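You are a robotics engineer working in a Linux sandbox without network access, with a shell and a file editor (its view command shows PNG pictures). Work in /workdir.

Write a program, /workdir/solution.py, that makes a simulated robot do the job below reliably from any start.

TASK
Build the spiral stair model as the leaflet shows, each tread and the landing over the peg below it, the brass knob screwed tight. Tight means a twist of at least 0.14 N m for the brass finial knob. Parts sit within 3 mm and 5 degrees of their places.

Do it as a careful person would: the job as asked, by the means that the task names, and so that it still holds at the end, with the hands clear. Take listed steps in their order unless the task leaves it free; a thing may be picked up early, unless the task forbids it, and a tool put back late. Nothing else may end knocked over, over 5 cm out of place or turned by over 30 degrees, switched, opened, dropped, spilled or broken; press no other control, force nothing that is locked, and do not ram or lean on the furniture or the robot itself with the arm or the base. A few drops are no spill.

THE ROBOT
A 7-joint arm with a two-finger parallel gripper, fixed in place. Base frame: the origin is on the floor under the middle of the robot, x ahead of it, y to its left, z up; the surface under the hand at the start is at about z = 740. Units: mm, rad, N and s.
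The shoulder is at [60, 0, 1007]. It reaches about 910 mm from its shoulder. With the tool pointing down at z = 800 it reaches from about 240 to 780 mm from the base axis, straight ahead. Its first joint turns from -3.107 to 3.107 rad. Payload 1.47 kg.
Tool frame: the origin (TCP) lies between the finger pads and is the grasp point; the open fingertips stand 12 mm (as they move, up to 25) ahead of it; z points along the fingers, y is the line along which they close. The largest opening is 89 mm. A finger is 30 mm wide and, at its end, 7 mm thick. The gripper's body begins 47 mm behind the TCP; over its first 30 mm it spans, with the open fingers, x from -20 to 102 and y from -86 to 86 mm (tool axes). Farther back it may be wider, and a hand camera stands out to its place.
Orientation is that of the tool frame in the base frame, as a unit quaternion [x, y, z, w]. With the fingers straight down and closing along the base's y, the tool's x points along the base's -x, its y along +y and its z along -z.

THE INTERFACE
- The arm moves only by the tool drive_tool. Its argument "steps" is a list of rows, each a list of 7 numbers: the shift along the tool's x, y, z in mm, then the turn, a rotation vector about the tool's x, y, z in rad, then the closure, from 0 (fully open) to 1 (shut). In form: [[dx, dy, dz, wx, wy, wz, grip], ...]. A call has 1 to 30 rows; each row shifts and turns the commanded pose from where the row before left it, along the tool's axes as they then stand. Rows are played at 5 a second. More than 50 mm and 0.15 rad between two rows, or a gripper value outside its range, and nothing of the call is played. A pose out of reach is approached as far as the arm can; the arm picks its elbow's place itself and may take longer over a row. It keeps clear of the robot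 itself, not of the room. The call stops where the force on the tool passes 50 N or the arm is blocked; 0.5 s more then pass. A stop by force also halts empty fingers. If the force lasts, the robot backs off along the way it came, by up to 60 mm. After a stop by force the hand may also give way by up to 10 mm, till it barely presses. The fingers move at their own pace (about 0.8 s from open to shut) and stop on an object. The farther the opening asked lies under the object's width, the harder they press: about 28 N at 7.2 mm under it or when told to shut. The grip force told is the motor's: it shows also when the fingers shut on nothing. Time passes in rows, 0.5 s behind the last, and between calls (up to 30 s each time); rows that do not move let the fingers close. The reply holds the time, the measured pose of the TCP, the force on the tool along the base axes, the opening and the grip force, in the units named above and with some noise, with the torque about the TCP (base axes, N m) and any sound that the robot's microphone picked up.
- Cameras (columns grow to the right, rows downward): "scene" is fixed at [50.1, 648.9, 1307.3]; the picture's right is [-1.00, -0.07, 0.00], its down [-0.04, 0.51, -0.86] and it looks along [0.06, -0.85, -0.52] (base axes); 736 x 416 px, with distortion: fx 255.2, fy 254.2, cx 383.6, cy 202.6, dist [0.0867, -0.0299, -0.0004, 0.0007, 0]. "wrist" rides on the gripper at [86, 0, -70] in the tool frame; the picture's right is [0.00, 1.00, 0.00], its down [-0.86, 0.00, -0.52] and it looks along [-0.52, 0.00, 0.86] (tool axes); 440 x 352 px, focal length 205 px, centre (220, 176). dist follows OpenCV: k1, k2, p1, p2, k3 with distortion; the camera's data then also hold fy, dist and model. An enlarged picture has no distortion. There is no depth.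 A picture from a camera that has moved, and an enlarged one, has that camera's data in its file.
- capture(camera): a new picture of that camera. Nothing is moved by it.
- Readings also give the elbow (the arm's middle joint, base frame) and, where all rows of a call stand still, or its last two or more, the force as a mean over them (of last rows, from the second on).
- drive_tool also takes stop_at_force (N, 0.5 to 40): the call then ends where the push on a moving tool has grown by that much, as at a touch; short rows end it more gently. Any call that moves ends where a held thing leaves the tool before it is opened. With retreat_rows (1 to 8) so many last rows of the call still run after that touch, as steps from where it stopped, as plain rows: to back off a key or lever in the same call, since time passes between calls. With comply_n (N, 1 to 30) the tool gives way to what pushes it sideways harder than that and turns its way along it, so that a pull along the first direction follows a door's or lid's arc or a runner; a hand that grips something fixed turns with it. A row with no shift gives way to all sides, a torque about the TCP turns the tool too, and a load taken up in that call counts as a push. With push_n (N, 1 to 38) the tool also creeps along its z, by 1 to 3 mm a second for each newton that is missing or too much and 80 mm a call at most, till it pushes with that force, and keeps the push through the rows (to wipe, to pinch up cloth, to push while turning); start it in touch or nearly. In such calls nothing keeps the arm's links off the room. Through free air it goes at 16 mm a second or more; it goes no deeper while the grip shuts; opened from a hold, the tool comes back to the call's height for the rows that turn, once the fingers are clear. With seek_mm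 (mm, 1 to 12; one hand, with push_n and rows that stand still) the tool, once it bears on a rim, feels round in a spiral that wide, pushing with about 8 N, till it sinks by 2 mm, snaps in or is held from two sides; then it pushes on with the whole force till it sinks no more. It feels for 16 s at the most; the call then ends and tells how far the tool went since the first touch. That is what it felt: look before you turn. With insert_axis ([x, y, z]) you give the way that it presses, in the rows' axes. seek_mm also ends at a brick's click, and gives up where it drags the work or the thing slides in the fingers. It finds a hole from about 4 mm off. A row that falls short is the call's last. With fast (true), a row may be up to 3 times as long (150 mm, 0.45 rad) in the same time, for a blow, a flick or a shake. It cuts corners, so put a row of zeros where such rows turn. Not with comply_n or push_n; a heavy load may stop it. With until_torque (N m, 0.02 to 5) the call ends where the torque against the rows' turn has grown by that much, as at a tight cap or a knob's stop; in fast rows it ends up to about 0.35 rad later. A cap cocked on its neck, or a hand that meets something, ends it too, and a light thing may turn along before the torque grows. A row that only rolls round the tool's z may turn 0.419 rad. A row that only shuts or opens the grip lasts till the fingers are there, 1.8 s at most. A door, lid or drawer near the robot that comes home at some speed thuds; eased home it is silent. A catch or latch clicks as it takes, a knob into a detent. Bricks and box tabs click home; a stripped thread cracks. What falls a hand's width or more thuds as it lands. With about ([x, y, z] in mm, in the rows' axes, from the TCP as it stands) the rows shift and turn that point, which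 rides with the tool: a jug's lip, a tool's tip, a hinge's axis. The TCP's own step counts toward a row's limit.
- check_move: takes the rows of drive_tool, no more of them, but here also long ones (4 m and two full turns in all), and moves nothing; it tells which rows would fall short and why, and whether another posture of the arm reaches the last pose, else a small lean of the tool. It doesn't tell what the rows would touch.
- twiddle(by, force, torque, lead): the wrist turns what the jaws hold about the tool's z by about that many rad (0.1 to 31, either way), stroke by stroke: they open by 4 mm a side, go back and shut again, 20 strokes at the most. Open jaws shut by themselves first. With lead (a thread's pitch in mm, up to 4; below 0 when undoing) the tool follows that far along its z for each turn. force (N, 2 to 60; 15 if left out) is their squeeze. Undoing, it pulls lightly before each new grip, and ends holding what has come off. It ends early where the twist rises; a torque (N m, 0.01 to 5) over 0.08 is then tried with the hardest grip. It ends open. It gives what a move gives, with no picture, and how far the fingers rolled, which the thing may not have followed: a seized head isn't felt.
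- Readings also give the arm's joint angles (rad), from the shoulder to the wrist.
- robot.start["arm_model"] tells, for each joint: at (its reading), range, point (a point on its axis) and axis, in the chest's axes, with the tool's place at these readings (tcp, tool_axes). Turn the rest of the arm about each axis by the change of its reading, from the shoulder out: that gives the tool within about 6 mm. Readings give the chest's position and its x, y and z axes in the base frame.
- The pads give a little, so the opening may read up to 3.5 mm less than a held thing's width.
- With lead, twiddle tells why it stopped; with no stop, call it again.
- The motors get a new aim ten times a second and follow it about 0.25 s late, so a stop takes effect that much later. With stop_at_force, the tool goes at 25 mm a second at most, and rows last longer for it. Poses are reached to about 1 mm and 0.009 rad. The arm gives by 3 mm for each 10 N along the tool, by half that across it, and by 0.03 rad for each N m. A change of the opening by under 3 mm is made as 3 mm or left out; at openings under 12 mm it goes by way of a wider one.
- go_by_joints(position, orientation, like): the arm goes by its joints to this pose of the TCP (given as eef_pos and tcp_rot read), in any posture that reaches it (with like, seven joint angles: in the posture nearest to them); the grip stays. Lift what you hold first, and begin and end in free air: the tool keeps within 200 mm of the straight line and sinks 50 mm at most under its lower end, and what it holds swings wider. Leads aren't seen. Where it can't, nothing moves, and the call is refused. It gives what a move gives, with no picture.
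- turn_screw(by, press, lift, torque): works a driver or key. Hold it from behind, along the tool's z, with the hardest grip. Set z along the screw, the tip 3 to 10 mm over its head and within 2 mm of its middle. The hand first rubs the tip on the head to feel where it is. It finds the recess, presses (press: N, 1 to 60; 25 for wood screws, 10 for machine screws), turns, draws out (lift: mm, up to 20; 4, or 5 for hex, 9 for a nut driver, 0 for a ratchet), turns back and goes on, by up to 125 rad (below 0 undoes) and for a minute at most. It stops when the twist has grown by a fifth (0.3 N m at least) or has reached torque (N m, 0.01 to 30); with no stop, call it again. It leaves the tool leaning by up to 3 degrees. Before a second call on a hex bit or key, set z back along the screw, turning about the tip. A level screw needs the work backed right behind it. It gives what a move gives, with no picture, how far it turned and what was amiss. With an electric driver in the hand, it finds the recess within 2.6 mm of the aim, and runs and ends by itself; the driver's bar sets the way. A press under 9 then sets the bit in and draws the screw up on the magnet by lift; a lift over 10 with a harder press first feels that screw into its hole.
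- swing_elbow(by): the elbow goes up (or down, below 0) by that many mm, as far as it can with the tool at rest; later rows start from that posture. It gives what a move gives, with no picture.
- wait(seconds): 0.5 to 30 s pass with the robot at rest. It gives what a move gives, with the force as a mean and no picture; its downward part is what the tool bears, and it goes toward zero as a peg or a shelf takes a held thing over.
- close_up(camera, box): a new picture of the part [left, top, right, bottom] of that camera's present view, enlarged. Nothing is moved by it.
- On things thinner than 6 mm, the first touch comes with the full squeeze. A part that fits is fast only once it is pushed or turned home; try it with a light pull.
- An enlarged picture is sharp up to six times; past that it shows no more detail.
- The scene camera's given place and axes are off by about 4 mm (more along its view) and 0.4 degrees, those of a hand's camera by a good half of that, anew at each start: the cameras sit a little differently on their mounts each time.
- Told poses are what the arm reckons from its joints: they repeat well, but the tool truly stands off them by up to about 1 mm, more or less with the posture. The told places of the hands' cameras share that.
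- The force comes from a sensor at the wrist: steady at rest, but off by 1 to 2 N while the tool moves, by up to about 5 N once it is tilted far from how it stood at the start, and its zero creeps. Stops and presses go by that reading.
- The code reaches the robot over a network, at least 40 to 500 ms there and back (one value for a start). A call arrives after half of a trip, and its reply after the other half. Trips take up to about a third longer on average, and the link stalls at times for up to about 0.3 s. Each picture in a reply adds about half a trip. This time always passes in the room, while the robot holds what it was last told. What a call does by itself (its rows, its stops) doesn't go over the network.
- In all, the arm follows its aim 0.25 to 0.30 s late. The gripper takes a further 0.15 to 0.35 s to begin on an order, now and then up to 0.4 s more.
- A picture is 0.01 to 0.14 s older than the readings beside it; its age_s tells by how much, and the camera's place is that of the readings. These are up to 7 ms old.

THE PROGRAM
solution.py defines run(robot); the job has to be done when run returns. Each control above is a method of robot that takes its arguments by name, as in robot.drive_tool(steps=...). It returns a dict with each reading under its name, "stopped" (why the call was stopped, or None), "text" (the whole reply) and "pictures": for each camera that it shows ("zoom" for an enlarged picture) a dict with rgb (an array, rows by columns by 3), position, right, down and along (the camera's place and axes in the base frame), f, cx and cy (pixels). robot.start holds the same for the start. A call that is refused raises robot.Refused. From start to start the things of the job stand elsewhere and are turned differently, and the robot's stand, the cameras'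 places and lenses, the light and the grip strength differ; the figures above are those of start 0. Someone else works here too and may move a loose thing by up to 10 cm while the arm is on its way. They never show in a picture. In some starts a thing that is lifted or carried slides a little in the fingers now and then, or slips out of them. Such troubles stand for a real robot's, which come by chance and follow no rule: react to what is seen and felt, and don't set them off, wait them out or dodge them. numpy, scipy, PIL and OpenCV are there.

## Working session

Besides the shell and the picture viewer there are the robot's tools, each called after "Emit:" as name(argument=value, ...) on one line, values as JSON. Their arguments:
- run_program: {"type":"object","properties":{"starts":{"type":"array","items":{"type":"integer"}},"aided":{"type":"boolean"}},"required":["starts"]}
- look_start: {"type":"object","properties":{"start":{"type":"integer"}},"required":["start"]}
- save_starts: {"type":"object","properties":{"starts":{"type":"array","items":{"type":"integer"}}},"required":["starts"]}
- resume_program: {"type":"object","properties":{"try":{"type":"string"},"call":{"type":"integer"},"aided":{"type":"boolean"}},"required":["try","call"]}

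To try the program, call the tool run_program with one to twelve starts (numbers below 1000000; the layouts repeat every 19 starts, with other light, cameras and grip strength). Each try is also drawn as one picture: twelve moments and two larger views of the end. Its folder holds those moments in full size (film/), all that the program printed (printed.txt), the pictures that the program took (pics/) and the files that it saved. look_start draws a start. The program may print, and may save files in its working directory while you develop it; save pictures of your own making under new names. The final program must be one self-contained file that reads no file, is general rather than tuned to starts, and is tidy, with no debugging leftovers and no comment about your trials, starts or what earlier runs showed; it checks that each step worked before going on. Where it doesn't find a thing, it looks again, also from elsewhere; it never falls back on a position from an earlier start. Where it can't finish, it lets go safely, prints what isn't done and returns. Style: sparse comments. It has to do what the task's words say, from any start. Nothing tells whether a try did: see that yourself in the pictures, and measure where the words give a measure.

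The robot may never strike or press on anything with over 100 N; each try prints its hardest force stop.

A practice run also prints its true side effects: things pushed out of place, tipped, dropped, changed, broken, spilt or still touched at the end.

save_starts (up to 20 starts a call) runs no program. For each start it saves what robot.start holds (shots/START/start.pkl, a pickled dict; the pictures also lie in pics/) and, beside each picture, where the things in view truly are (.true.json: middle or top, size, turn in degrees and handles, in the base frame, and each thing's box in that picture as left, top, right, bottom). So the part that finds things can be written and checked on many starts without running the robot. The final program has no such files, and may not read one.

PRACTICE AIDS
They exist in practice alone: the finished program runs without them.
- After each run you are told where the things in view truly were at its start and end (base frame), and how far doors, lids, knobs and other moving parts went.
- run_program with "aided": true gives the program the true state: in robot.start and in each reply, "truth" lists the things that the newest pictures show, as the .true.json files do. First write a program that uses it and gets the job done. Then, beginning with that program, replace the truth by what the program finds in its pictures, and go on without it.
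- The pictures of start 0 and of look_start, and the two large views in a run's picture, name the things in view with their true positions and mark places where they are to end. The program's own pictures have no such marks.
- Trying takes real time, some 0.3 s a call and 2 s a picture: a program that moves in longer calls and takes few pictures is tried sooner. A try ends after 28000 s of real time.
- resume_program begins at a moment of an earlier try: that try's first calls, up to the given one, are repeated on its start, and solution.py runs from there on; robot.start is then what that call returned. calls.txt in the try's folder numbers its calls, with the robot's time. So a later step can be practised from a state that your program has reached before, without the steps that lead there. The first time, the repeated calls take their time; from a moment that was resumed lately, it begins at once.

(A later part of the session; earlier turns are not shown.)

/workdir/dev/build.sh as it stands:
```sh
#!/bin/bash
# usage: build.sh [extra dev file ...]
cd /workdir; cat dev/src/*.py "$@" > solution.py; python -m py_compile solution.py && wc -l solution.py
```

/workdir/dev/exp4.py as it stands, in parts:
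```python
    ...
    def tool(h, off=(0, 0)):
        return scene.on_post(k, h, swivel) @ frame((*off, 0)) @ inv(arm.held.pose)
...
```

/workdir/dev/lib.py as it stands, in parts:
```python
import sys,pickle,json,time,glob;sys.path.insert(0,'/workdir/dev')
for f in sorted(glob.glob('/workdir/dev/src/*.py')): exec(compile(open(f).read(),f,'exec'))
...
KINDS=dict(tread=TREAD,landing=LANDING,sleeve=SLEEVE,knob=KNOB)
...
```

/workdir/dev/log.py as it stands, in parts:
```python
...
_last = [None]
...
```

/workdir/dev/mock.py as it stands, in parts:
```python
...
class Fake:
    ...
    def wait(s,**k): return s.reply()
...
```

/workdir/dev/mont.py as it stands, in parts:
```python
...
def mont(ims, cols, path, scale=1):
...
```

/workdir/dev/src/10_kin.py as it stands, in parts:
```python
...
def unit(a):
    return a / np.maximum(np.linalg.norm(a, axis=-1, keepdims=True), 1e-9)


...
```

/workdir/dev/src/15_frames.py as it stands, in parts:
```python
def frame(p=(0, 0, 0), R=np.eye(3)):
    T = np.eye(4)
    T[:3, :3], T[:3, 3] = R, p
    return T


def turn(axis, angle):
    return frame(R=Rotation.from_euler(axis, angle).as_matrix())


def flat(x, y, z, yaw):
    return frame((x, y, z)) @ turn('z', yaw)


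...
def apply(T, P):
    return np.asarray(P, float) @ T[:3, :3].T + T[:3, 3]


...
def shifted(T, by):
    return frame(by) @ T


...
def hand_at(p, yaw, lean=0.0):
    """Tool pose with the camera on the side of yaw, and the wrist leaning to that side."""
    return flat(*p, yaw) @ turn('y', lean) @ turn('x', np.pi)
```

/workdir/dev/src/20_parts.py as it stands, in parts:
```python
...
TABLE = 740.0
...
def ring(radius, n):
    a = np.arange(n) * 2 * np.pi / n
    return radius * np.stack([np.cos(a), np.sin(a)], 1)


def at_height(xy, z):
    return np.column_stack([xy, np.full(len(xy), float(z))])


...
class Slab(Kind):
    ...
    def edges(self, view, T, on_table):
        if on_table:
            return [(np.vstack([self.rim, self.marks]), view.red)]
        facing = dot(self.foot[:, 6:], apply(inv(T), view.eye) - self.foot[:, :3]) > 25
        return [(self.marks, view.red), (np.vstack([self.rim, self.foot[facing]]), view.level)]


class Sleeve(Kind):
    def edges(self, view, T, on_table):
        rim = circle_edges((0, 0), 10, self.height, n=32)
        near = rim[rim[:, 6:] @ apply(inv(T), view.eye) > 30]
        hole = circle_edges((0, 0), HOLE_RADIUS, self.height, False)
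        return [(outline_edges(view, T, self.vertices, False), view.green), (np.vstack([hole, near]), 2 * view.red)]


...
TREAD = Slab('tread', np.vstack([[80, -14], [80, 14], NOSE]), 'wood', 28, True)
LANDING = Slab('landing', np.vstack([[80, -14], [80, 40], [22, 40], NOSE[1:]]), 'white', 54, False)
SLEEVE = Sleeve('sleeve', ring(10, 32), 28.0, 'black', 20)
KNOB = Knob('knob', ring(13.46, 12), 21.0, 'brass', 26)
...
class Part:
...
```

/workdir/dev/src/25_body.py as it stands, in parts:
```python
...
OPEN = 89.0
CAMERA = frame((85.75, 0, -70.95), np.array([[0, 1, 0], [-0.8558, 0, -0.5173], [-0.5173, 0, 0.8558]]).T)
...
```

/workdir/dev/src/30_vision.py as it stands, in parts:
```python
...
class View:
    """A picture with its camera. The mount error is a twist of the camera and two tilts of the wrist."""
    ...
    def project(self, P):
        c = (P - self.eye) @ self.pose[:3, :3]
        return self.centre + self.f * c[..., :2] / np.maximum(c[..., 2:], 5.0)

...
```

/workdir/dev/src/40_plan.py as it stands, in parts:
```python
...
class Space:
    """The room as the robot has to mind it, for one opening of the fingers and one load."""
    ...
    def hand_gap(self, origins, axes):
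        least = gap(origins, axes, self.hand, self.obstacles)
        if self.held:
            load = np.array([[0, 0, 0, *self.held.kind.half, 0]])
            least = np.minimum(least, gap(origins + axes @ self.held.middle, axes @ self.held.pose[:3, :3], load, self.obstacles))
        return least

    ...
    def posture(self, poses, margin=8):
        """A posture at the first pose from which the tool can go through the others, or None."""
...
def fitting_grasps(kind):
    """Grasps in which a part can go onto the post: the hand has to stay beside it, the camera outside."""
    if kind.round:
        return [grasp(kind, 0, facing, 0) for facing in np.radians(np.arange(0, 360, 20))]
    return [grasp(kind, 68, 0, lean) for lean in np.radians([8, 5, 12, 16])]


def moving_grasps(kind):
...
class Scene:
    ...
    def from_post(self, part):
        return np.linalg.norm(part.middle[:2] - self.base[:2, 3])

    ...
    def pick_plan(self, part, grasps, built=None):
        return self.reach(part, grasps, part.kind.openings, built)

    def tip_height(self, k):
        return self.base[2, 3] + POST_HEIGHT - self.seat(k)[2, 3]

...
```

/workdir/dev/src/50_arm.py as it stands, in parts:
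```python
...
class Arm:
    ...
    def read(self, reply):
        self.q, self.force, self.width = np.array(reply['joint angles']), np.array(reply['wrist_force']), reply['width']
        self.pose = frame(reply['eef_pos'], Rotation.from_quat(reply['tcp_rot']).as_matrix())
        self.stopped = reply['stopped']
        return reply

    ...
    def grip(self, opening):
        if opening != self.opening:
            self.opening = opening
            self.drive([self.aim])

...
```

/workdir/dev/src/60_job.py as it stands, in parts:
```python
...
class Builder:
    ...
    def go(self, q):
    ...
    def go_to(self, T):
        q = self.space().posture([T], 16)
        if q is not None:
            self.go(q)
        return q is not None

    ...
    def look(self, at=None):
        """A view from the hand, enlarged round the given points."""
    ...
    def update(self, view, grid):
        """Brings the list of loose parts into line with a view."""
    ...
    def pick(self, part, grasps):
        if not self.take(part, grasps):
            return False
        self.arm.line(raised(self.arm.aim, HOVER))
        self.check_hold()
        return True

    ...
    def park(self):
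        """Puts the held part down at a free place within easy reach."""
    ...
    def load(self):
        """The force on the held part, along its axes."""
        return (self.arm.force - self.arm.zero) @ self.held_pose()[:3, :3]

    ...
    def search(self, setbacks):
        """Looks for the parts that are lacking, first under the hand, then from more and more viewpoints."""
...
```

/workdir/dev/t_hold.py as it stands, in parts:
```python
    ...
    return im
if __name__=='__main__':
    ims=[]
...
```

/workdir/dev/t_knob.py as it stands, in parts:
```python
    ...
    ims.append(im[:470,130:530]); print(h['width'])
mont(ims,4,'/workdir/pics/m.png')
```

```bash
cd /workdir; for s in 30 31 32 33 34 35 37; do echo "=== $s"; grep -n -e '^ *!' -e SOUND -e '^ *# [dg]' runs/030_start$s/trace.txt | cut -c1-190 | awk '!seen[$0]++' | head -30; done
```

```text
=== 30
15:  # drive_tool @74: stopped in row 4: the held thing left the tool; the commanded pose is now the measured one F=[0.0, -0.3, 0.6] w=0.0 z=830.2 
16:  ! pick: Trouble('the tread slipped out of the fingers')
=== 31
10:  # go_by_joints @49: the held thing left the tool; the commanded pose is now the measured one F=[0.6, -2.1, 0.3] w=0.0 z=832.8 
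11:  ! park: Trouble('the knob slipped out of the fingers')
28:  ! pick: Trouble('the way down to the tread is not free')
37:  ! fit_on: Trouble('the tread has moved in the fingers')
301:  ! fit_on: Trouble('the knob did not go onto the post')
306:  ! park: Trouble('there is no free place for the knob')
310:  ! park: Trouble('there is no free place for the knob')
314:  ! park: Trouble('there is no free place for the knob')
318:  ! park: Trouble('there is no free place for the knob')
322:  ! park: Trouble('there is no free place for the knob')
326:  ! park: Trouble('there is no free place for the knob')
330:  ! park: Trouble('there is no free place for the knob')
332:# SOUND @832 thud
=== 32
35:  # go_by_joints @141: the held thing left the tool; the commanded pose is now the measured one F=[1.0, 1.5, -0.2] w=0.0 z=1076.1 
36:  # SOUND @141 thud
37:  ! fit_on: Trouble('the tread slipped out of the fingers')
69:  ! fit_on: Trouble('the tread has moved in the fingers')
77:    ! regrip: Trouble('the tread on the post cannot be reached')
78:  ! review: Trouble('the tread on the post cannot be reached')
83:    ! regrip: Trouble('the tread on the post cannot be reached')
84:  ! review: Trouble('the tread on the post cannot be reached')
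89:    ! regrip: Trouble('the tread on the post cannot be reached')
90:  ! review: Trouble('the tread on the post cannot be reached')
120:  # drive_tool @349: stopped in row 4: the held thing left the tool; the commanded pose is now the measured one F=[0.1, -0.1, 0.1] w=0.0 z=829.9 
121:  ! pick: Trouble('the tread slipped out of the fingers')
=== 33
113:  ! pick: Trouble('the tread is no longer where it was')
=== 34
=== 35
20:  # go_by_joints @93: the held thing left the tool; the commanded pose is now the measured one F=[0.5, 1.2, 0.9] w=0.0 z=1057.0 
21:  # SOUND @93 thud, thud
22:  ! fit_on: Trouble('the tread slipped out of the fingers')
27:  ! pick: Trouble('the fingers did not close on the tread')
46:  ! pick: Trouble('the fingers did not close on the tread')
51:  ! pick: Trouble('the fingers did not close on the tread')
56:  # drive_tool @167: stopped in row 4: the held thing left the tool; the commanded pose is now the measured one F=[0.6, 0.2, -0.2] w=0.0 z=829.1 
57:  ! pick: Trouble('the tread slipped out of the fingers')
80:  ! pick: Trouble('the fingers did not close on the tread')
85:  ! pick: Trouble('the fingers did not close on the tread')
90:  ! pick: Trouble('the fingers did not close on the tread')
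95:  ! pick: Trouble('the fingers did not close on the tread')
100:  ! pick: Trouble('the fingers did not close on the tread')
105:  ! pick: Trouble('the fingers did not close on the tread')
110:  ! pick: Trouble('the fingers did not close on the tread')
115:  ! pick: Trouble('the fingers did not close on the tread')
=== 37
7:  # drive_tool @40: stopped in row 1: the held thing left the tool; the commanded pose is now the measured one F=[0.0, 0.0, 1.1] w=0.0 z=783.0 
8:  ! park: Trouble('the tread slipped out of the fingers')
142:  ! fit_on: Trouble('the tread has moved in the fingers')
146:  # go_by_joints @391: the held thing left the tool; the commanded pose is now the measured one F=[1.4, 0.0, -0.1] w=0.0 z=829.1 
147:  ! park: Trouble('the tread slipped out of the fingers')
189:  # drive_tool @506: stopped in row 4: the held thing left the tool; the commanded pose is now the measured one F=[1.6, 0.0, 0.3] w=0.0 z=829.8 
190:  ! pick: Trouble('the tread slipped out of the fingers')
```

View /workdir/runs/030_start35/film.png

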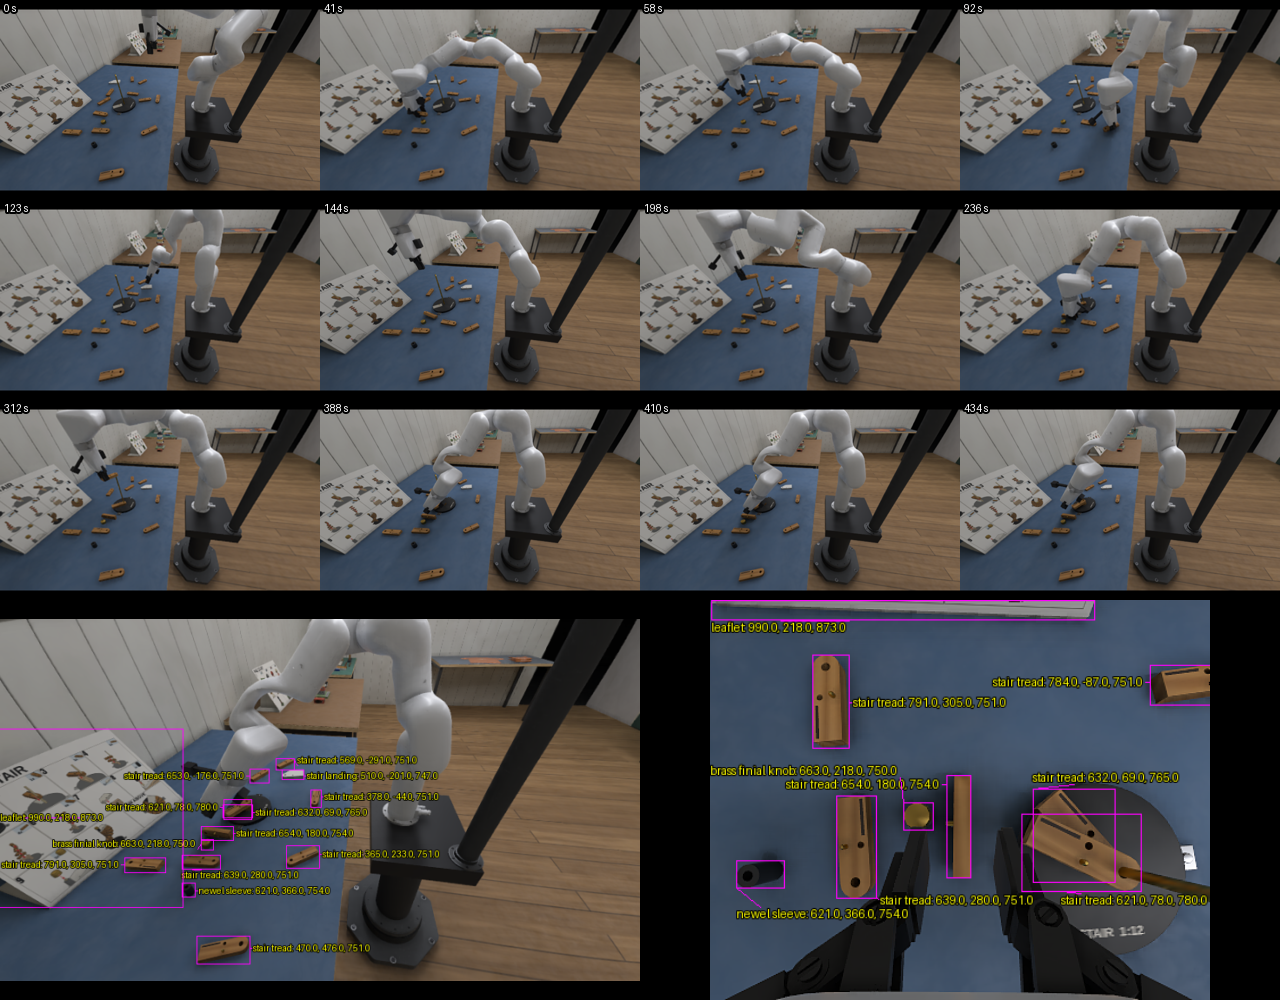

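```bash
cd /workdir; sed -n 55,100p runs/030_start32/trace.txt | cut -c1-170; echo; sed -n 5,45p runs/030_start31/trace.txt | cut -c1-170; sed -n 285,303p runs/030_start31/trace.txt | cut -c1-170; echo; sed -n 136,150p runs/030_start37/trace.txt | cut -c1-170
```

```text
    seat -0.23 True [0.08 0.05 1.  ]
    seen [ 0.01  0.54 -0.19] [ 0.14  0.2  -0.65] 0.95
step @207 built 2 loose 12
> pick tread[ 702. -158.]/49 [4] @207 351s
> fit_on 2 @214 364s
  hold change [-2.1  -0.39 -0.35] rot [-0.09  0.22  0.46] w=27.9
    probe [-0.71 -0.12  0.  ] True -4.93 at [-1.   -0.43 -0.  ] F [0.19 0.12 0.3 ]
    walls [-0.56 -2.  ]
    walls [ 1.13 -0.76]
    shoulder True -14.54 [-0.5  -0.17 -0.  ] [ 0.42 -0.15 -0.2 ]
    load 119 [ 0.23 -0.27 -0.  ]
    load 49 [0.47 0.26 0.1 ]
    load 10 [-0.14  0.29 -0.  ]
    peg -0.1 0.0 7.78 True [-0.01  0.1   0.1 ]
  ! fit_on: Trouble('the tread has moved in the fingers')
Setback: the tread has moved in the fingers.
step @244 built 2 loose 11
> withdraw 2  @244 408s
> park  @246 421s
step @254 built 2 loose 12
> review 2 @254 432s
  > regrip 2 tread[621. -23.]/58 @256 435s
    ! regrip: Trouble('the tread on the post cannot be reached')
  ! review: Trouble('the tread on the post cannot be reached')
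Setback: the tread on the post cannot be reached.
step @257 built 2 loose 12
> review 2 @257 435s
  > regrip 2 tread[621. -23.]/58 @259 438s
    ! regrip: Trouble('the tread on the post cannot be reached')
  ! review: Trouble('the tread on the post cannot be reached')
Setback: the tread on the post cannot be reached.
step @260 built 2 loose 12
> review 2 @260 438s
  > regrip 2 tread[621. -23.]/58 @262 441s
    ! regrip: Trouble('the tread on the post cannot be reached')
  ! review: Trouble('the tread on the post cannot be reached')
Setback: the tread on the post cannot be reached.
step @263 built 2 loose 12
> review 2 @263 441s
    seen [ 0.27  0.03 -0.34] [ 0.14 -0.24 -0.75] 0.95
step @267 built 2 loose 12
> search 4 @267 444s
  > survey 4 @268 444s
  > survey 5 @276 458s
  > survey 6 @284 469s
> pick tread[778. 104.]/-99 [4] @292 482s

> pick tread[766. 174.]/9 [60] @29 31s
> park  @35 50s
step @42 built 0 loose 15
> pick knob[744. 233.]/0 [324] @42 60s
> park  @48 72s
  # go_by_joints @49: the held thing left the tool; the commanded pose is now the measured one F=[0.6, -2.1, 0.3] w=0.0 z=832.8 
  ! park: Trouble('the knob slipped out of the fingers')
Setback: the knob slipped out of the fingers.
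step @50 built 0 loose 14
> search 1 @50 74s
> pick tread[812.  63.]/-33 [60] @51 74s
> park  @57 85s
step @64 built 0 loose 15
> search 1 @64 95s
> pick knob[711. 343.]/0 [324] @64 95s
> park  @70 106s
step @77 built 0 loose 15
> search 1 @77 116s
> pick tread[ 828. -128.]/-72 [60] @77 116s
> park  @83 130s
step @90 built 0 loose 15
> search 1 @90 139s
> pick tread[508.  60.]/117 [4] @90 139s
  ! pick: Trouble('the way down to the tread is not free')
Setback: the way down to the tread is not free.
step @95 built 0 loose 15
> search 2 @95 148s
> pick tread[692. -40.]/11 [4] @95 148s
> fit_on 0 @102 163s
  hold change [ 2.08 -0.36  1.78] rot [0.04 0.46 0.21] w=28.0
    probe [0. 0. 0.] False 0.6 at [ 0.24 -0.79 -0.  ] F [ 0.93 -0.08  0.91]
      pressed 0.7 [0.67 0.24 0.61]
  ! fit_on: Trouble('the tread has moved in the fingers')
Setback: the tread has moved in the fingers.
step @114 built 0 loose 14
> withdraw 0  @114 174s
> park  @115 176s
step @123 built 0 loose 15
> review 0 @123 187s
step @126 built 0 loose 15
> search 3 @126 190s
    knob [-1.5  2.6  0. ] 2.74 2.87 [-0.95 -0.33  4.01] None
    pull 5.27 [ 0.13  0.29 -0.1 ]
    knob [-2.6  1.5  0. ] 2.74 3.05 [-1.46 -0.41  3.9 ] None
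    pull 5.55 [ 0.28  0.15 -0.  ]
    knob [-3.  0.  0.] 2.73 3.25 [-0.73 -0.83  4.5 ] None
    pull 5.45 [0. 0. 0.]
    knob [-2.6 -1.5  0. ] 2.83 3.24 [-1.25 -0.61  4.7 ] None
    pull 5.84 [ 0.14  0.01 -0.1 ]
    knob [-1.5 -2.6  0. ] 2.84 3.44 [-0.78 -1.62  5.09] None
    pull 5.85 [ 0.14  0.15 -0.5 ]
    knob [-0. -3.  0.] 2.75 3.17 [0.5  0.23 3.1 ] None
    pull 5.86 [-0.29  0.13 -0.2 ]
    knob [ 1.5 -2.6  0. ] 2.92 3.16 [-1.08 -0.9   4.3 ] None
    pull 5.66 [ 0.06  0.22 -0.3 ]
    knob [ 2.6 -1.5  0. ] 3.32 2.86 [-0.64 -1.17  4.  ] None
    pull 4.94 [ 0.14  0.15 -0.2 ]
  ! fit_on: Trouble('the knob did not go onto the post')
Setback: the knob did not go onto the post.
step @823 built 14 loose 0

    back [-0.06  0.13 -0.3 ]
    seat 0.26 True [ 0.06 -0.13  1.3 ]
    seen [-0.4   0.41  0.4 ] [1.24 2.66 0.67] 0.95
step @382 built 8 loose 7
> pick tread[ 606. -217.]/97 [4] @382 635s
> fit_on 8 @388 651s
  ! fit_on: Trouble('the tread has moved in the fingers')
Setback: the tread has moved in the fingers.
step @390 built 8 loose 6
> park  @390 651s
  # go_by_joints @391: the held thing left the tool; the commanded pose is now the measured one F=[1.4, 0.0, -0.1] w=0.0 z=829.1 
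  ! park: Trouble('the tread slipped out of the fingers')
Setback: the tread slipped out of the fingers.
step @392 built 8 loose 6
> search 2 @392 653s
```

```bash
cd /workdir; cat > dev/t_log.py <<'E'
import sys;sys.path.insert(0,'/workdir/dev')
from lib import *
from mont import mont
def hold_pics(run, test):
    d=pickle.load(open(f'/workdir/runs/{run}/out.pkl','rb')); out=[]
    for i,e in enumerate(d['log']):
        if not test(i,e): continue
        v=View(e['pic'],d['mount'],d['tint']); k=KINDS[e['kind']]
        im=np.ascontiguousarray(e['pic']['rgb']).copy()
        for E,_ in k.edges(v,v.tool@e['after'],False):
            for u in v.project(apply(v.tool@e['after'],E[:,:3])): cv2.circle(im,tuple(int(x) for x in u.round()),1,(0,255,0),-1)
        cv2.putText(im,f'{run} {i} k{e["k"]} w{e["width"]}',(4,16),0,0.5,(255,255,0)); out.append(im)
    return out
if __name__=='__main__':
    ims=[]
    for run in ('029_start29','030_start31','030_start32','030_start37'):
        ims+=hold_pics(run,lambda i,e: np.array_equal(e['before'],e['after']))
    ims+=hold_pics('030_start31',lambda i,e:e['kind']=='knob')
    mont(ims,3,'/workdir/pics/m.png',1.0)
E
python dev/t_log.py
```

```text
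(no output)
```

View /workdir/pics/m.png

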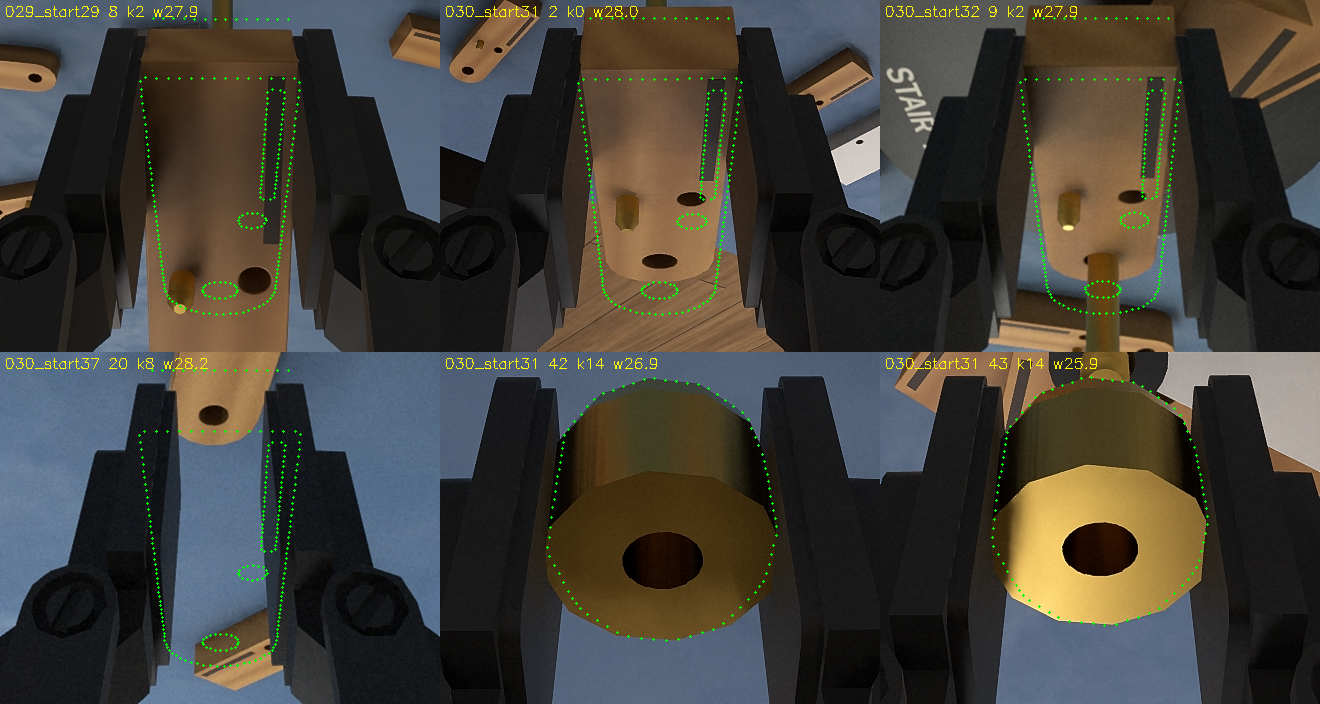

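```bash
cd /workdir; cp -r dev/src dev/src_v1; python - <<'E'
import re
p='dev/src/40_plan.py'; s=open(p).read()
s=s.replace('''    def tip_height(self, k):''','''    def viewpoints(self, place, count=4):
        """Postures from which the hand's camera has a free sight of a place, from well-spread directions."""
        obstacles, options, chosen = self.obstacles(), [], []
        space, tree = Space(obstacles, OPEN), cKDTree(obstacles[:, :3])
        for lean, yaw in itertools.product((0.45, 0.15, -0.3, -0.85), np.radians(np.arange(0, 360, 30))):
            T = hand_at((0, 0, 0), yaw, lean)
            sight = (T @ CAMERA)[:3, :3] @ unit(np.array([0, -0.27, 1]))
            T = shifted(T, place - 250 * sight - (T @ CAMERA)[:3, 3])
            q = space.posture([T], 20) if space.hand_gap(T[None, :3, 3], T[None, :3, :3])[0] > 20 else None
            if q is not None:
                options.append((sight, q, min(tree.query(place - np.arange(50, 250, 10)[:, None] * sight)[0].min() / 30, 1)))
        for _ in range(min(count, len(options))):
            chosen.append(max(options, key=lambda o: (0.1 + o[2]) * min([np.linalg.norm(o[0] - c[0]) for c in chosen] or [-o[0][2]])))
        return sorted((q for _, q, _ in chosen), key=lambda q: q[6])

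    def tip_height(self, k):''')
open(p,'w').write(s)
E
cat > dev/exp8.py <<'E'

def _things(b):
    out = {}
    for c in ('scene', 'wrist'):
        t = b.robot.capture(camera=c)['truth']
        for x in (t['things'] if isinstance(t, dict) else t): out[tuple(np.round(x['centre']))] = x
    return list(out.values())
def _run(robot):
    b = Builder(robot); arm, scene = b.arm, b.scene
    b.search(0)
    rng = np.random.default_rng(int(abs(scene.loose[0].middle[0]) * 1000))
    data = _out['drops'] = []
    for kind in (KNOB, SLEEVE, LANDING, TREAD, TREAD, TREAD, TREAD, TREAD):
        try:
            part = next((p for p in sorted(scene.loose, key=scene.from_post) if p.kind is kind and not hasattr(p, 'fell') and scene.pick_plan(p, fitting_grasps(kind) if kind is TREAD else moving_grasps(kind))), None)
            if part is None: continue
            b.pick(part, fitting_grasps(kind) if kind is TREAD else moving_grasps(kind))
            known = [p.middle for p in scene.loose]
            for _ in range(30):
                a = rng.uniform(0, 6.28); r = rng.uniform(40, 130)
                T = hand_at(scene.base[:3, 3] + [r * np.cos(a), r * np.sin(a), rng.uniform(150, 300)], rng.uniform(0, 6.28), rng.uniform(-0.3, 0.2)) @ turn('x', rng.uniform(-0.15, 0.15))
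                if b.space().hand_gap(T[None, :3, 3], T[None, :3, :3])[0] > 20 and b.go_to(T): break
            arm.held = None; arm.grip(OPEN); arm.read(robot.wait(seconds=3))
            new = [x for x in _things(b) if kind.name in x['name'] and min(np.linalg.norm(k[:2] - x['centre'][:2]) for k in known) > 6]
            if not new:
                _notes.append(f'{kind.name} lost'); continue
            x = min(new, key=lambda x: np.linalg.norm(x['centre'] - T[:3, 3])); print(x)
            place = np.array([*(np.array(x['centre'][:2]) + rng.normal(0, 10, 2)), TABLE + 15]); pics = []
            for q in scene.viewpoints(place):
                b.go(q); r = 45 if kind.round else 80
                b.look(place + np.vstack([at_height(ring(r, 12), z) for z in (-15, 25)])); pics.append(_last[0])
            data.append(dict(kind=kind.name, truth=x, place=place, pics=pics, loose=[(p.kind.name, p.pose) for p in scene.loose], built=scene.built, fell=[hasattr(p, 'fell') for p in scene.loose]))
            p = Part(kind, flat(*x['centre'][:2], x['centre'][2] - 8, np.radians(x['yaw'])) @ frame(-kind.middle * [1, 1, 0])); p.fell = True; scene.loose.append(p)
            _notes.append(f'{kind.name} z{x["centre"][2]:.0f} r{scene.from_post(p):.0f} d{np.linalg.norm((x["centre"] - T[:3, 3])[:2]):.0f}')
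        except Trouble as e:
            _notes.append(str(e))
            if arm.held: b.park()
E
bash dev/build.sh dev/log.py dev/exp8.py
```

```text
1799 solution.py
```

Emit:
run_program(starts=[0,1,2,3,4,5], aided=true)

```text
start 0: the program ran to its end; ended at 385 s after 200 calls; force stops 0; side effects: none; picture: runs/031_start0/film.png
truly, at the start (base frame, mm): stair tread middle [539.0, 191.0, 751.0], turned 22.0 degrees; stair tread middle [518.0, -79.0, 751.0], turned 118.0 degrees; stair tread middle [711.0, 226.0, 751.0], turned -124.0 degrees; stair tread middle [454.0, -202.0, 751.0], turned 92.0 degrees; stair tread middle [449.0, 443.0, 751.0], turned -29.0 degrees; stair tread middle [471.0, 39.0, 751.0], turned 125.0 degrees; stair tread middle [470.0, 317.0, 751.0], turned 56.0 degrees; stair tread middle [738.0, -82.0, 751.0], turned 2.0 degrees; stair tread middle [580.0, 413.0, 751.0], turned -14.0 degrees; stair tread middle [715.0, -315.0, 751.0], turned -70.0 degrees; stair tread middle [580.0, 318.0, 751.0], turned 151.0 degrees; stair tread middle [627.0, -180.0, 751.0], turned 31.0 degrees; stair landing middle [547.0, -407.0, 747.0], turned 24.0 degrees; newel sleeve middle [740.0, 63.0, 754.0], turned -36.0 degrees; brass finial knob middle [687.0, 88.0, 750.0], turned 20.0 degrees
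truly, at the end (base frame, mm): stair tread middle [553.0, 169.0, 751.0], turned 171.0 degrees; stair tread middle [692.0, -213.0, 754.0], turned 146.0 degrees; stair tread middle [821.0, 387.0, 751.0], turned 76.0 degrees; stair tread middle [454.0, -202.0, 751.0], turned 92.0 degrees; stair tread middle [449.0, 443.0, 751.0], turned -29.0 degrees; stair tread middle [766.0, -200.0, 751.0], turned 62.0 degrees; stair tread middle [470.0, 317.0, 751.0], turned 56.0 degrees; stair tread middle [738.0, -82.0, 751.0], turned 2.0 degrees; stair tread middle [580.0, 413.0, 751.0], turned -14.0 degrees; stair tread middle [715.0, -315.0, 751.0], turned -70.0 degrees; stair tread middle [784.0, 50.0, 754.0], turned 66.0 degrees; stair tread middle [626.0, -180.0, 751.0], turned 31.0 degrees; stair landing middle [642.0, -96.0, 747.0], turned 159.0 degrees; newel sleeve middle [831.0, -246.0, 749.0], turned 93.0 degrees; brass finial knob middle [852.0, 314.0, 753.0], turned 39.0 degrees; leaflet middle [968.0, 306.0, 873.0], turned -82.0 degrees
built 0 knob z753 r361 d292; sleeve z754 r292 d240; landing z747 r150 d49; tread z751 r400 d500; tread z754 r277 d162; tread z751 r199 d111; tread z754 r178 d106; tread z751 r130 d70
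0 yaw  maxpos 0

start 1: the program ran to its end; ended at 288 s after 182 calls; force stops 0; side effects: none; picture: runs/031_start1/film.png
truly, at the start (base frame, mm): stair tread middle [742.0, 203.0, 751.0], turned -61.0 degrees; stair tread middle [702.0, -127.0, 751.0], turned 177.0 degrees; stair tread middle [501.0, -51.0, 751.0], turned -98.0 degrees; stair tread middle [500.0, -422.0, 751.0], turned -1.0 degrees; stair tread middle [693.0, 94.0, 751.0], turned 16.0 degrees; stair tread middle [463.0, -272.0, 751.0], turned 105.0 degrees; stair tread middle [516.0, 303.0, 751.0], turned 141.0 degrees; stair tread middle [613.0, -321.0, 751.0], turned 52.0 degrees; stair tread middle [439.0, 183.0, 751.0], turned 154.0 degrees; stair tread middle [546.0, -168.0, 751.0], turned 90.0 degrees; stair tread middle [407.0, 4.0, 751.0], turned -110.0 degrees; stair tread middle [733.0, -45.0, 751.0], turned 91.0 degrees; stair landing middle [745.0, -270.0, 747.0], turned 169.0 degrees; newel sleeve middle [821.0, 30.0, 754.0], turned 119.0 degrees; brass finial knob middle [597.0, 152.0, 750.0], turned 145.0 degrees
truly, at the end (base frame, mm): stair tread middle [742.0, 203.0, 751.0], turned -61.0 degrees; stair tread middle [702.0, -127.0, 751.0], turned 177.0 degrees; stair tread middle [493.0, -59.0, 751.0], turned -98.0 degrees; stair tread middle [500.0, -422.0, 751.0], turned -1.0 degrees; stair tread middle [765.0, -20.0, 748.0], turned 124.0 degrees; stair tread middle [439.0, -288.0, 751.0], turned 106.0 degrees; stair tread middle [516.0, 303.0, 751.0], turned 141.0 degrees; stair tread middle [529.0, 9.0, 761.0], turned -110.0 degrees; stair tread middle [439.0, 183.0, 751.0], turned 154.0 degrees; stair tread middle [550.0, -169.0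, 751.0], turned 94.0 degrees; stair tread middle [392.0, -129.0, 754.0], turned -11.0 degrees; stair tread middle [490.0, -136.0, 748.0], turned 35.0 degrees; stair landing middle [453.0, -102.0, 756.0], turned 46.0 degrees; newel sleeve middle [473.0, -283.0, 749.0], turned -122.0 degrees; brass finial knob middle [492.0, 6.0, 750.0], turned -97.0 degrees
built 0 knob z750 r125 d63; sleeve z764 r127 d127; landing z756 r159 d98; tread z748 r143 d64; tread z748 r163 d121; tread z751 r112 d136; the way down to the tread is not free; tread z761 r96 d28
0 yaw  maxpos 0

start 2: the program ran to its end; ended at 333 s after 183 calls; force stops 0; side effects: none; picture: runs/031_start2/film.png
truly, at the start (base frame, mm): stair tread middle [408.0, 82.0, 751.0], turned -11.0 degrees; stair tread middle [384.0, -38.0, 751.0], turned -89.0 degrees; stair tread middle [363.0, 402.0, 751.0], turned -147.0 degrees; stair tread middle [521.0, -184.0, 751.0], turned 47.0 degrees; stair tread middle [537.0, 325.0, 751.0], turned -75.0 degrees; stair tread middle [555.0, -48.0, 751.0], turned 119.0 degrees; stair tread middle [722.0, 126.0, 751.0], turned -42.0 degrees; stair tread middle [616.0, -286.0, 751.0], turned -137.0 degrees; stair tread middle [688.0, 305.0, 751.0], turned -167.0 degrees; stair tread middle [467.0, 174.0, 751.0], turned 26.0 degrees; stair tread middle [584.0, 485.0, 751.0], turned -59.0 degrees; stair tread middle [741.0, -191.0, 751.0], turned 136.0 degrees; stair landing middle [742.0, -14.0, 747.0], turned 64.0 degrees; newel sleeve middle [789.0, 198.0, 754.0], turned -88.0 degrees; brass finial knob middle [348.0, 307.0, 750.0], turned 3.0 degrees
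truly, at the end (base frame, mm): stair tread middle [408.0, 82.0, 751.0], turned -11.0 degrees; stair tread middle [384.0, -38.0, 751.0], turned -89.0 degrees; stair tread middle [363.0, 402.0, 751.0], turned -147.0 degrees; stair tread middle [521.0, -184.0, 751.0], turned 47.0 degrees; stair tread middle [686.0, 299.0, 754.0], turned -178.0 degrees; stair tread middle [534.0, -85.0, 751.0], turned -180.0 degrees; stair tread middle [956.0, 56.0, 748.0], turned 162.0 degrees; stair tread middle [616.0, -286.0, 751.0], turned -137.0 degrees; stair tread middle [707.0, 52.0, 748.0], turned 134.0 degrees; stair tread middle [719.0, 252.0, 754.0], turned -152.0 degrees; stair tread middle [584.0, 485.0, 751.0], turned -59.0 degrees; stair tread middle [741.0, -191.0, 751.0], turned 136.0 degrees; stair landing middle [832.0, 19.0, 747.0], turned -138.0 degrees; newel sleeve middle [649.0, -56.0, 749.0], turned -59.0 degrees; brass finial knob middle [802.0, 110.0, 753.0], turned 130.0 degrees
built 0 knob z753 r202 d160; sleeve z749 r161 d50; landing z747 r263 d182; tread z748 r364 d281; tread z754 r152 d97; tread z751 r246 d149; tread z754 r169 d117; the tread is no longer where it was
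0 yaw  maxpos 0

start 3: the program ran to its end; ended at 261 s after 176 calls; force stops 0; side effects: none; picture: runs/031_start3/film.png
truly, at the start (base frame, mm): stair tread middle [413.0, 273.0, 751.0], turned 8.0 degrees; stair tread middle [384.0, 63.0, 751.0], turned 73.0 degrees; stair tread middle [432.0, 389.0, 751.0], turned -107.0 degrees; stair tread middle [570.0, -62.0, 751.0], turned -120.0 degrees; stair tread middle [684.0, 336.0, 751.0], turned -134.0 degrees; stair tread middle [520.0, 194.0, 751.0], turned -115.0 degrees; stair tread middle [565.0, 568.0, 751.0], turned 47.0 degrees; stair tread middle [787.0, 54.0, 751.0], turned -112.0 degrees; stair tread middle [580.0, 441.0, 751.0], turned 115.0 degrees; stair tread middle [536.0, 80.0, 751.0], turned -62.0 degrees; stair tread middle [695.0, 225.0, 751.0], turned -67.0 degrees; stair tread middle [730.0, -265.0, 751.0], turned 174.0 degrees; stair landing middle [763.0, -64.0, 747.0], turned -118.0 degrees; newel sleeve middle [683.0, 453.0, 754.0], turned 54.0 degrees; brass finial knob middle [686.0, 98.0, 750.0], turned 80.0 degrees
truly, at the end (base frame, mm): stair tread middle [413.0, 273.0, 751.0], turned 8.0 degrees; stair tread middle [384.0, 63.0, 751.0], turned 73.0 degrees; stair tread middle [432.0, 389.0, 751.0], turned -107.0 degrees; stair tread middle [573.0, -64.0, 751.0], turned -123.0 degrees; stair tread middle [550.0, -36.0, 754.0], turned 104.0 degrees; stair tread middle [519.0, 195.0, 751.0], turned -119.0 degrees; stair tread middle [565.0, 568.0, 751.0], turned 47.0 degrees; stair tread middle [703.0, 7.0, 751.0], turned -127.0 degrees; stair tread middle [580.0, 441.0, 751.0], turned 115.0 degrees; stair tread middle [473.0, 92.0, 748.0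], turned 179.0 degrees; stair tread middle [666.0, 68.0, 751.0], turned 46.0 degrees; stair tread middle [730.0, -265.0, 751.0], turned 174.0 degrees; stair landing middle [553.0, 175.0, 762.0], turned 35.0 degrees; newel sleeve middle [426.0, 232.0, 749.0], turned -26.0 degrees; brass finial knob middle [733.0, 109.0, 754.0], turned 103.0 degrees; leaflet middle [924.0, 415.0, 873.0], turned -86.0 degrees
built 0 knob z754 r134 d62; sleeve z749 r197 d71; landing z762 r58 d12; tread z748 r145 d54; tread z751 r103 d8; tread z754 r195 d163; the fingers did not close on the tread; the tread is no longer where it was
0 yaw  maxpos 0

start 4: the program ran to its end; ended at 252 s after 163 calls; force stops 0; side effects: none; picture: runs/031_start4/film.png
truly, at the start (base frame, mm): stair tread middle [423.0, 624.0, 751.0], turned 27.0 degrees; stair tread middle [756.0, -27.0, 751.0], turned -150.0 degrees; stair tread middle [383.0, 456.0, 751.0], turned 14.0 degrees; stair tread middle [741.0, -122.0, 751.0], turned 24.0 degrees; stair tread middle [512.0, 426.0, 751.0], turned 12.0 degrees; stair tread middle [487.0, 120.0, 751.0], turned 16.0 degrees; stair tread middle [436.0, 195.0, 751.0], turned -19.0 degrees; stair tread middle [554.0, -100.0, 751.0], turned -88.0 degrees; stair tread middle [441.0, 293.0, 751.0], turned 151.0 degrees; stair tread middle [586.0, 3.0, 751.0], turned 147.0 degrees; stair tread middle [683.0, 324.0, 751.0], turned 128.0 degrees; stair tread middle [423.0, 18.0, 751.0], turned 58.0 degrees; stair landing middle [794.0, 165.0, 747.0], turned -61.0 degrees; newel sleeve middle [709.0, 211.0, 754.0], turned -109.0 degrees; brass finial knob middle [693.0, 446.0, 750.0], turned -143.0 degrees
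truly, at the end (base frame, mm): stair tread middle [423.0, 624.0, 751.0], turned 27.0 degrees; stair tread middle [758.0, -28.0, 751.0], turned -145.0 degrees; stair tread middle [383.0, 456.0, 751.0], turned 14.0 degrees; stair tread middle [741.0, -122.0, 751.0], turned 24.0 degrees; stair tread middle [656.0, 282.0, 755.0], turned -30.0 degrees; stair tread middle [486.0, 136.0, 751.0], turned 20.0 degrees; stair tread middle [677.0, -11.0, 748.0], turned 132.0 degrees; stair tread middle [554.0, -100.0, 751.0], turned -88.0 degrees; stair tread middle [401.0, 268.0, 751.0], turned -93.0 degrees; stair tread middle [586.0, 3.0, 751.0], turned 147.0 degrees; stair tread middle [513.0, 54.0, 748.0], turned -176.0 degrees; stair tread middle [423.0, 18.0, 751.0], turned 58.0 degrees; stair landing middle [794.0, 165.0, 747.0], turned -61.0 degrees; brass finial knob middle [675.0, 297.0, 750.0], turned 87.0 degrees; leaflet middle [956.0, 483.0, 873.0], turned -102.0 degrees
built 0 knob z750 r117 d54; sleeve z749 r486 d517; the tread slipped out of the fingers; tread z751 r135 d14; tread z748 r172 d100; tread z751 r215 d129; tread z755 r97 d8
0 yaw  maxpos 0

start 5: the program ran to its end; ended at 335 s after 191 calls; force stops 0; side effects: none; picture: runs/031_start5/film.png
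truly, at the start (base frame, mm): stair tread middle [621.0, 360.0, 751.0], turned -8.0 degrees; stair tread middle [553.0, -219.0, 751.0], turned -48.0 degrees; stair tread middle [384.0, 114.0, 751.0], turned 9.0 degrees; stair tread middle [413.0, -7.0, 751.0], turned 82.0 degrees; stair tread middle [758.0, 338.0, 751.0], turned 114.0 degrees; stair tread middle [517.0, -299.0, 751.0], turned 178.0 degrees; stair tread middle [504.0, 435.0, 751.0], turned -2.0 degrees; stair tread middle [740.0, -172.0, 751.0], turned 144.0 degrees; stair tread middle [401.0, 361.0, 751.0], turned -24.0 degrees; stair tread middle [728.0, 156.0, 751.0], turned -103.0 degrees; stair tread middle [636.0, 203.0, 751.0], turned -50.0 degrees; stair tread middle [740.0, -19.0, 751.0], turned 59.0 degrees; stair landing middle [578.0, -83.0, 747.0], turned -108.0 degrees; newel sleeve middle [739.0, 469.0, 754.0], turned 1.0 degrees; brass finial knob middle [474.0, 116.0, 750.0], turned 74.0 degrees
truly, at the end (base frame, mm): stair tread middle [673.0, 1.0, 751.0], turned -130.0 degrees; stair tread middle [553.0, -219.0, 751.0], turned -48.0 degrees; stair tread middle [295.0, -38.0, 748.0], turned 68.0 degrees; stair tread middle [484.0, 38.0, 748.0], turned -166.0 degrees; stair tread middle [758.0, 338.0, 751.0], turned 114.0 degrees; stair tread middle [517.0, -299.0, 751.0], turned 178.0 degrees; stair tread middle [504.0, 435.0, 751.0], turned -2.0 degrees; stair tread middle [740.0, -172.0, 751.0], turned 144.0 degrees; stair tread middle [401.0, 361.0, 751.0], turned -24.0 degrees; stair tread middle [712.0, -255.0, 754.0], turned -28.0 degrees; stair tread middle [636.0, 203.0, 751.0], turned -50.0 degrees; stair tread middle [732.0, 87.0, 751.0], turned 15.0 degrees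; stair landing middle [492.0, 111.0, 747.0], turned 119.0 degrees; newel sleeve middle [273.0, 426.0, 749.0], turned -145.0 degrees; brass finial knob middle [577.0, 132.0, 764.0], turned -115.0 degrees; leaflet middle [966.0, 338.0, 873.0], turned -85.0 degrees
built 0 knob z764 r42 d22; sleeve z749 r465 d391; landing z747 r113 d19; tread z754 r371 d252; the tread slipped out of the fingers; tread z748 r135 d62; tread z748 r136 d58; tread z751 r120 d24
0 yaw  maxpos 0
```

```bash
cd /workdir; cat > dev/t_drop.py <<'E'
import sys;sys.path.insert(0,'/workdir/dev')
from lib import *
from mont import mont
def drops(pat='031_*'):
    out=[]
    for f in sorted(glob.glob(f'/workdir/runs/{pat}/out.pkl')):
        d=pickle.load(open(f,'rb'))
        for i,e in enumerate(d.get('drops',[])):
            e.update(name=f"{f.split('/')[-2]}.{i}",run=d); out.append(e)
    return out
if __name__=='__main__':
    D=drops(); print(D[0]['truth']); ims=[]
    for e in D:
        if e['kind'] in sys.argv[1:]:
            for p in e['pics'][:3]:
                im=np.ascontiguousarray(p['rgb']).copy(); cv2.putText(im,f"{e['name']} z{e['truth']['centre'][2]}",(4,20),0,0.7,(255,255,0),2); ims.append(im)
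    mont(ims,6,'/workdir/pics/m.png',0.55)
E
python dev/t_drop.py knob sleeve landing
```

```text
{'name': 'brass finial knob', 'centre': [852.0, 314.0, 753.0], 'size': [27.0, 27.0, 21.0], 'yaw': 39.0, 'tilt': 86, 'foot_top_z': [735.0, 771.0]}
```

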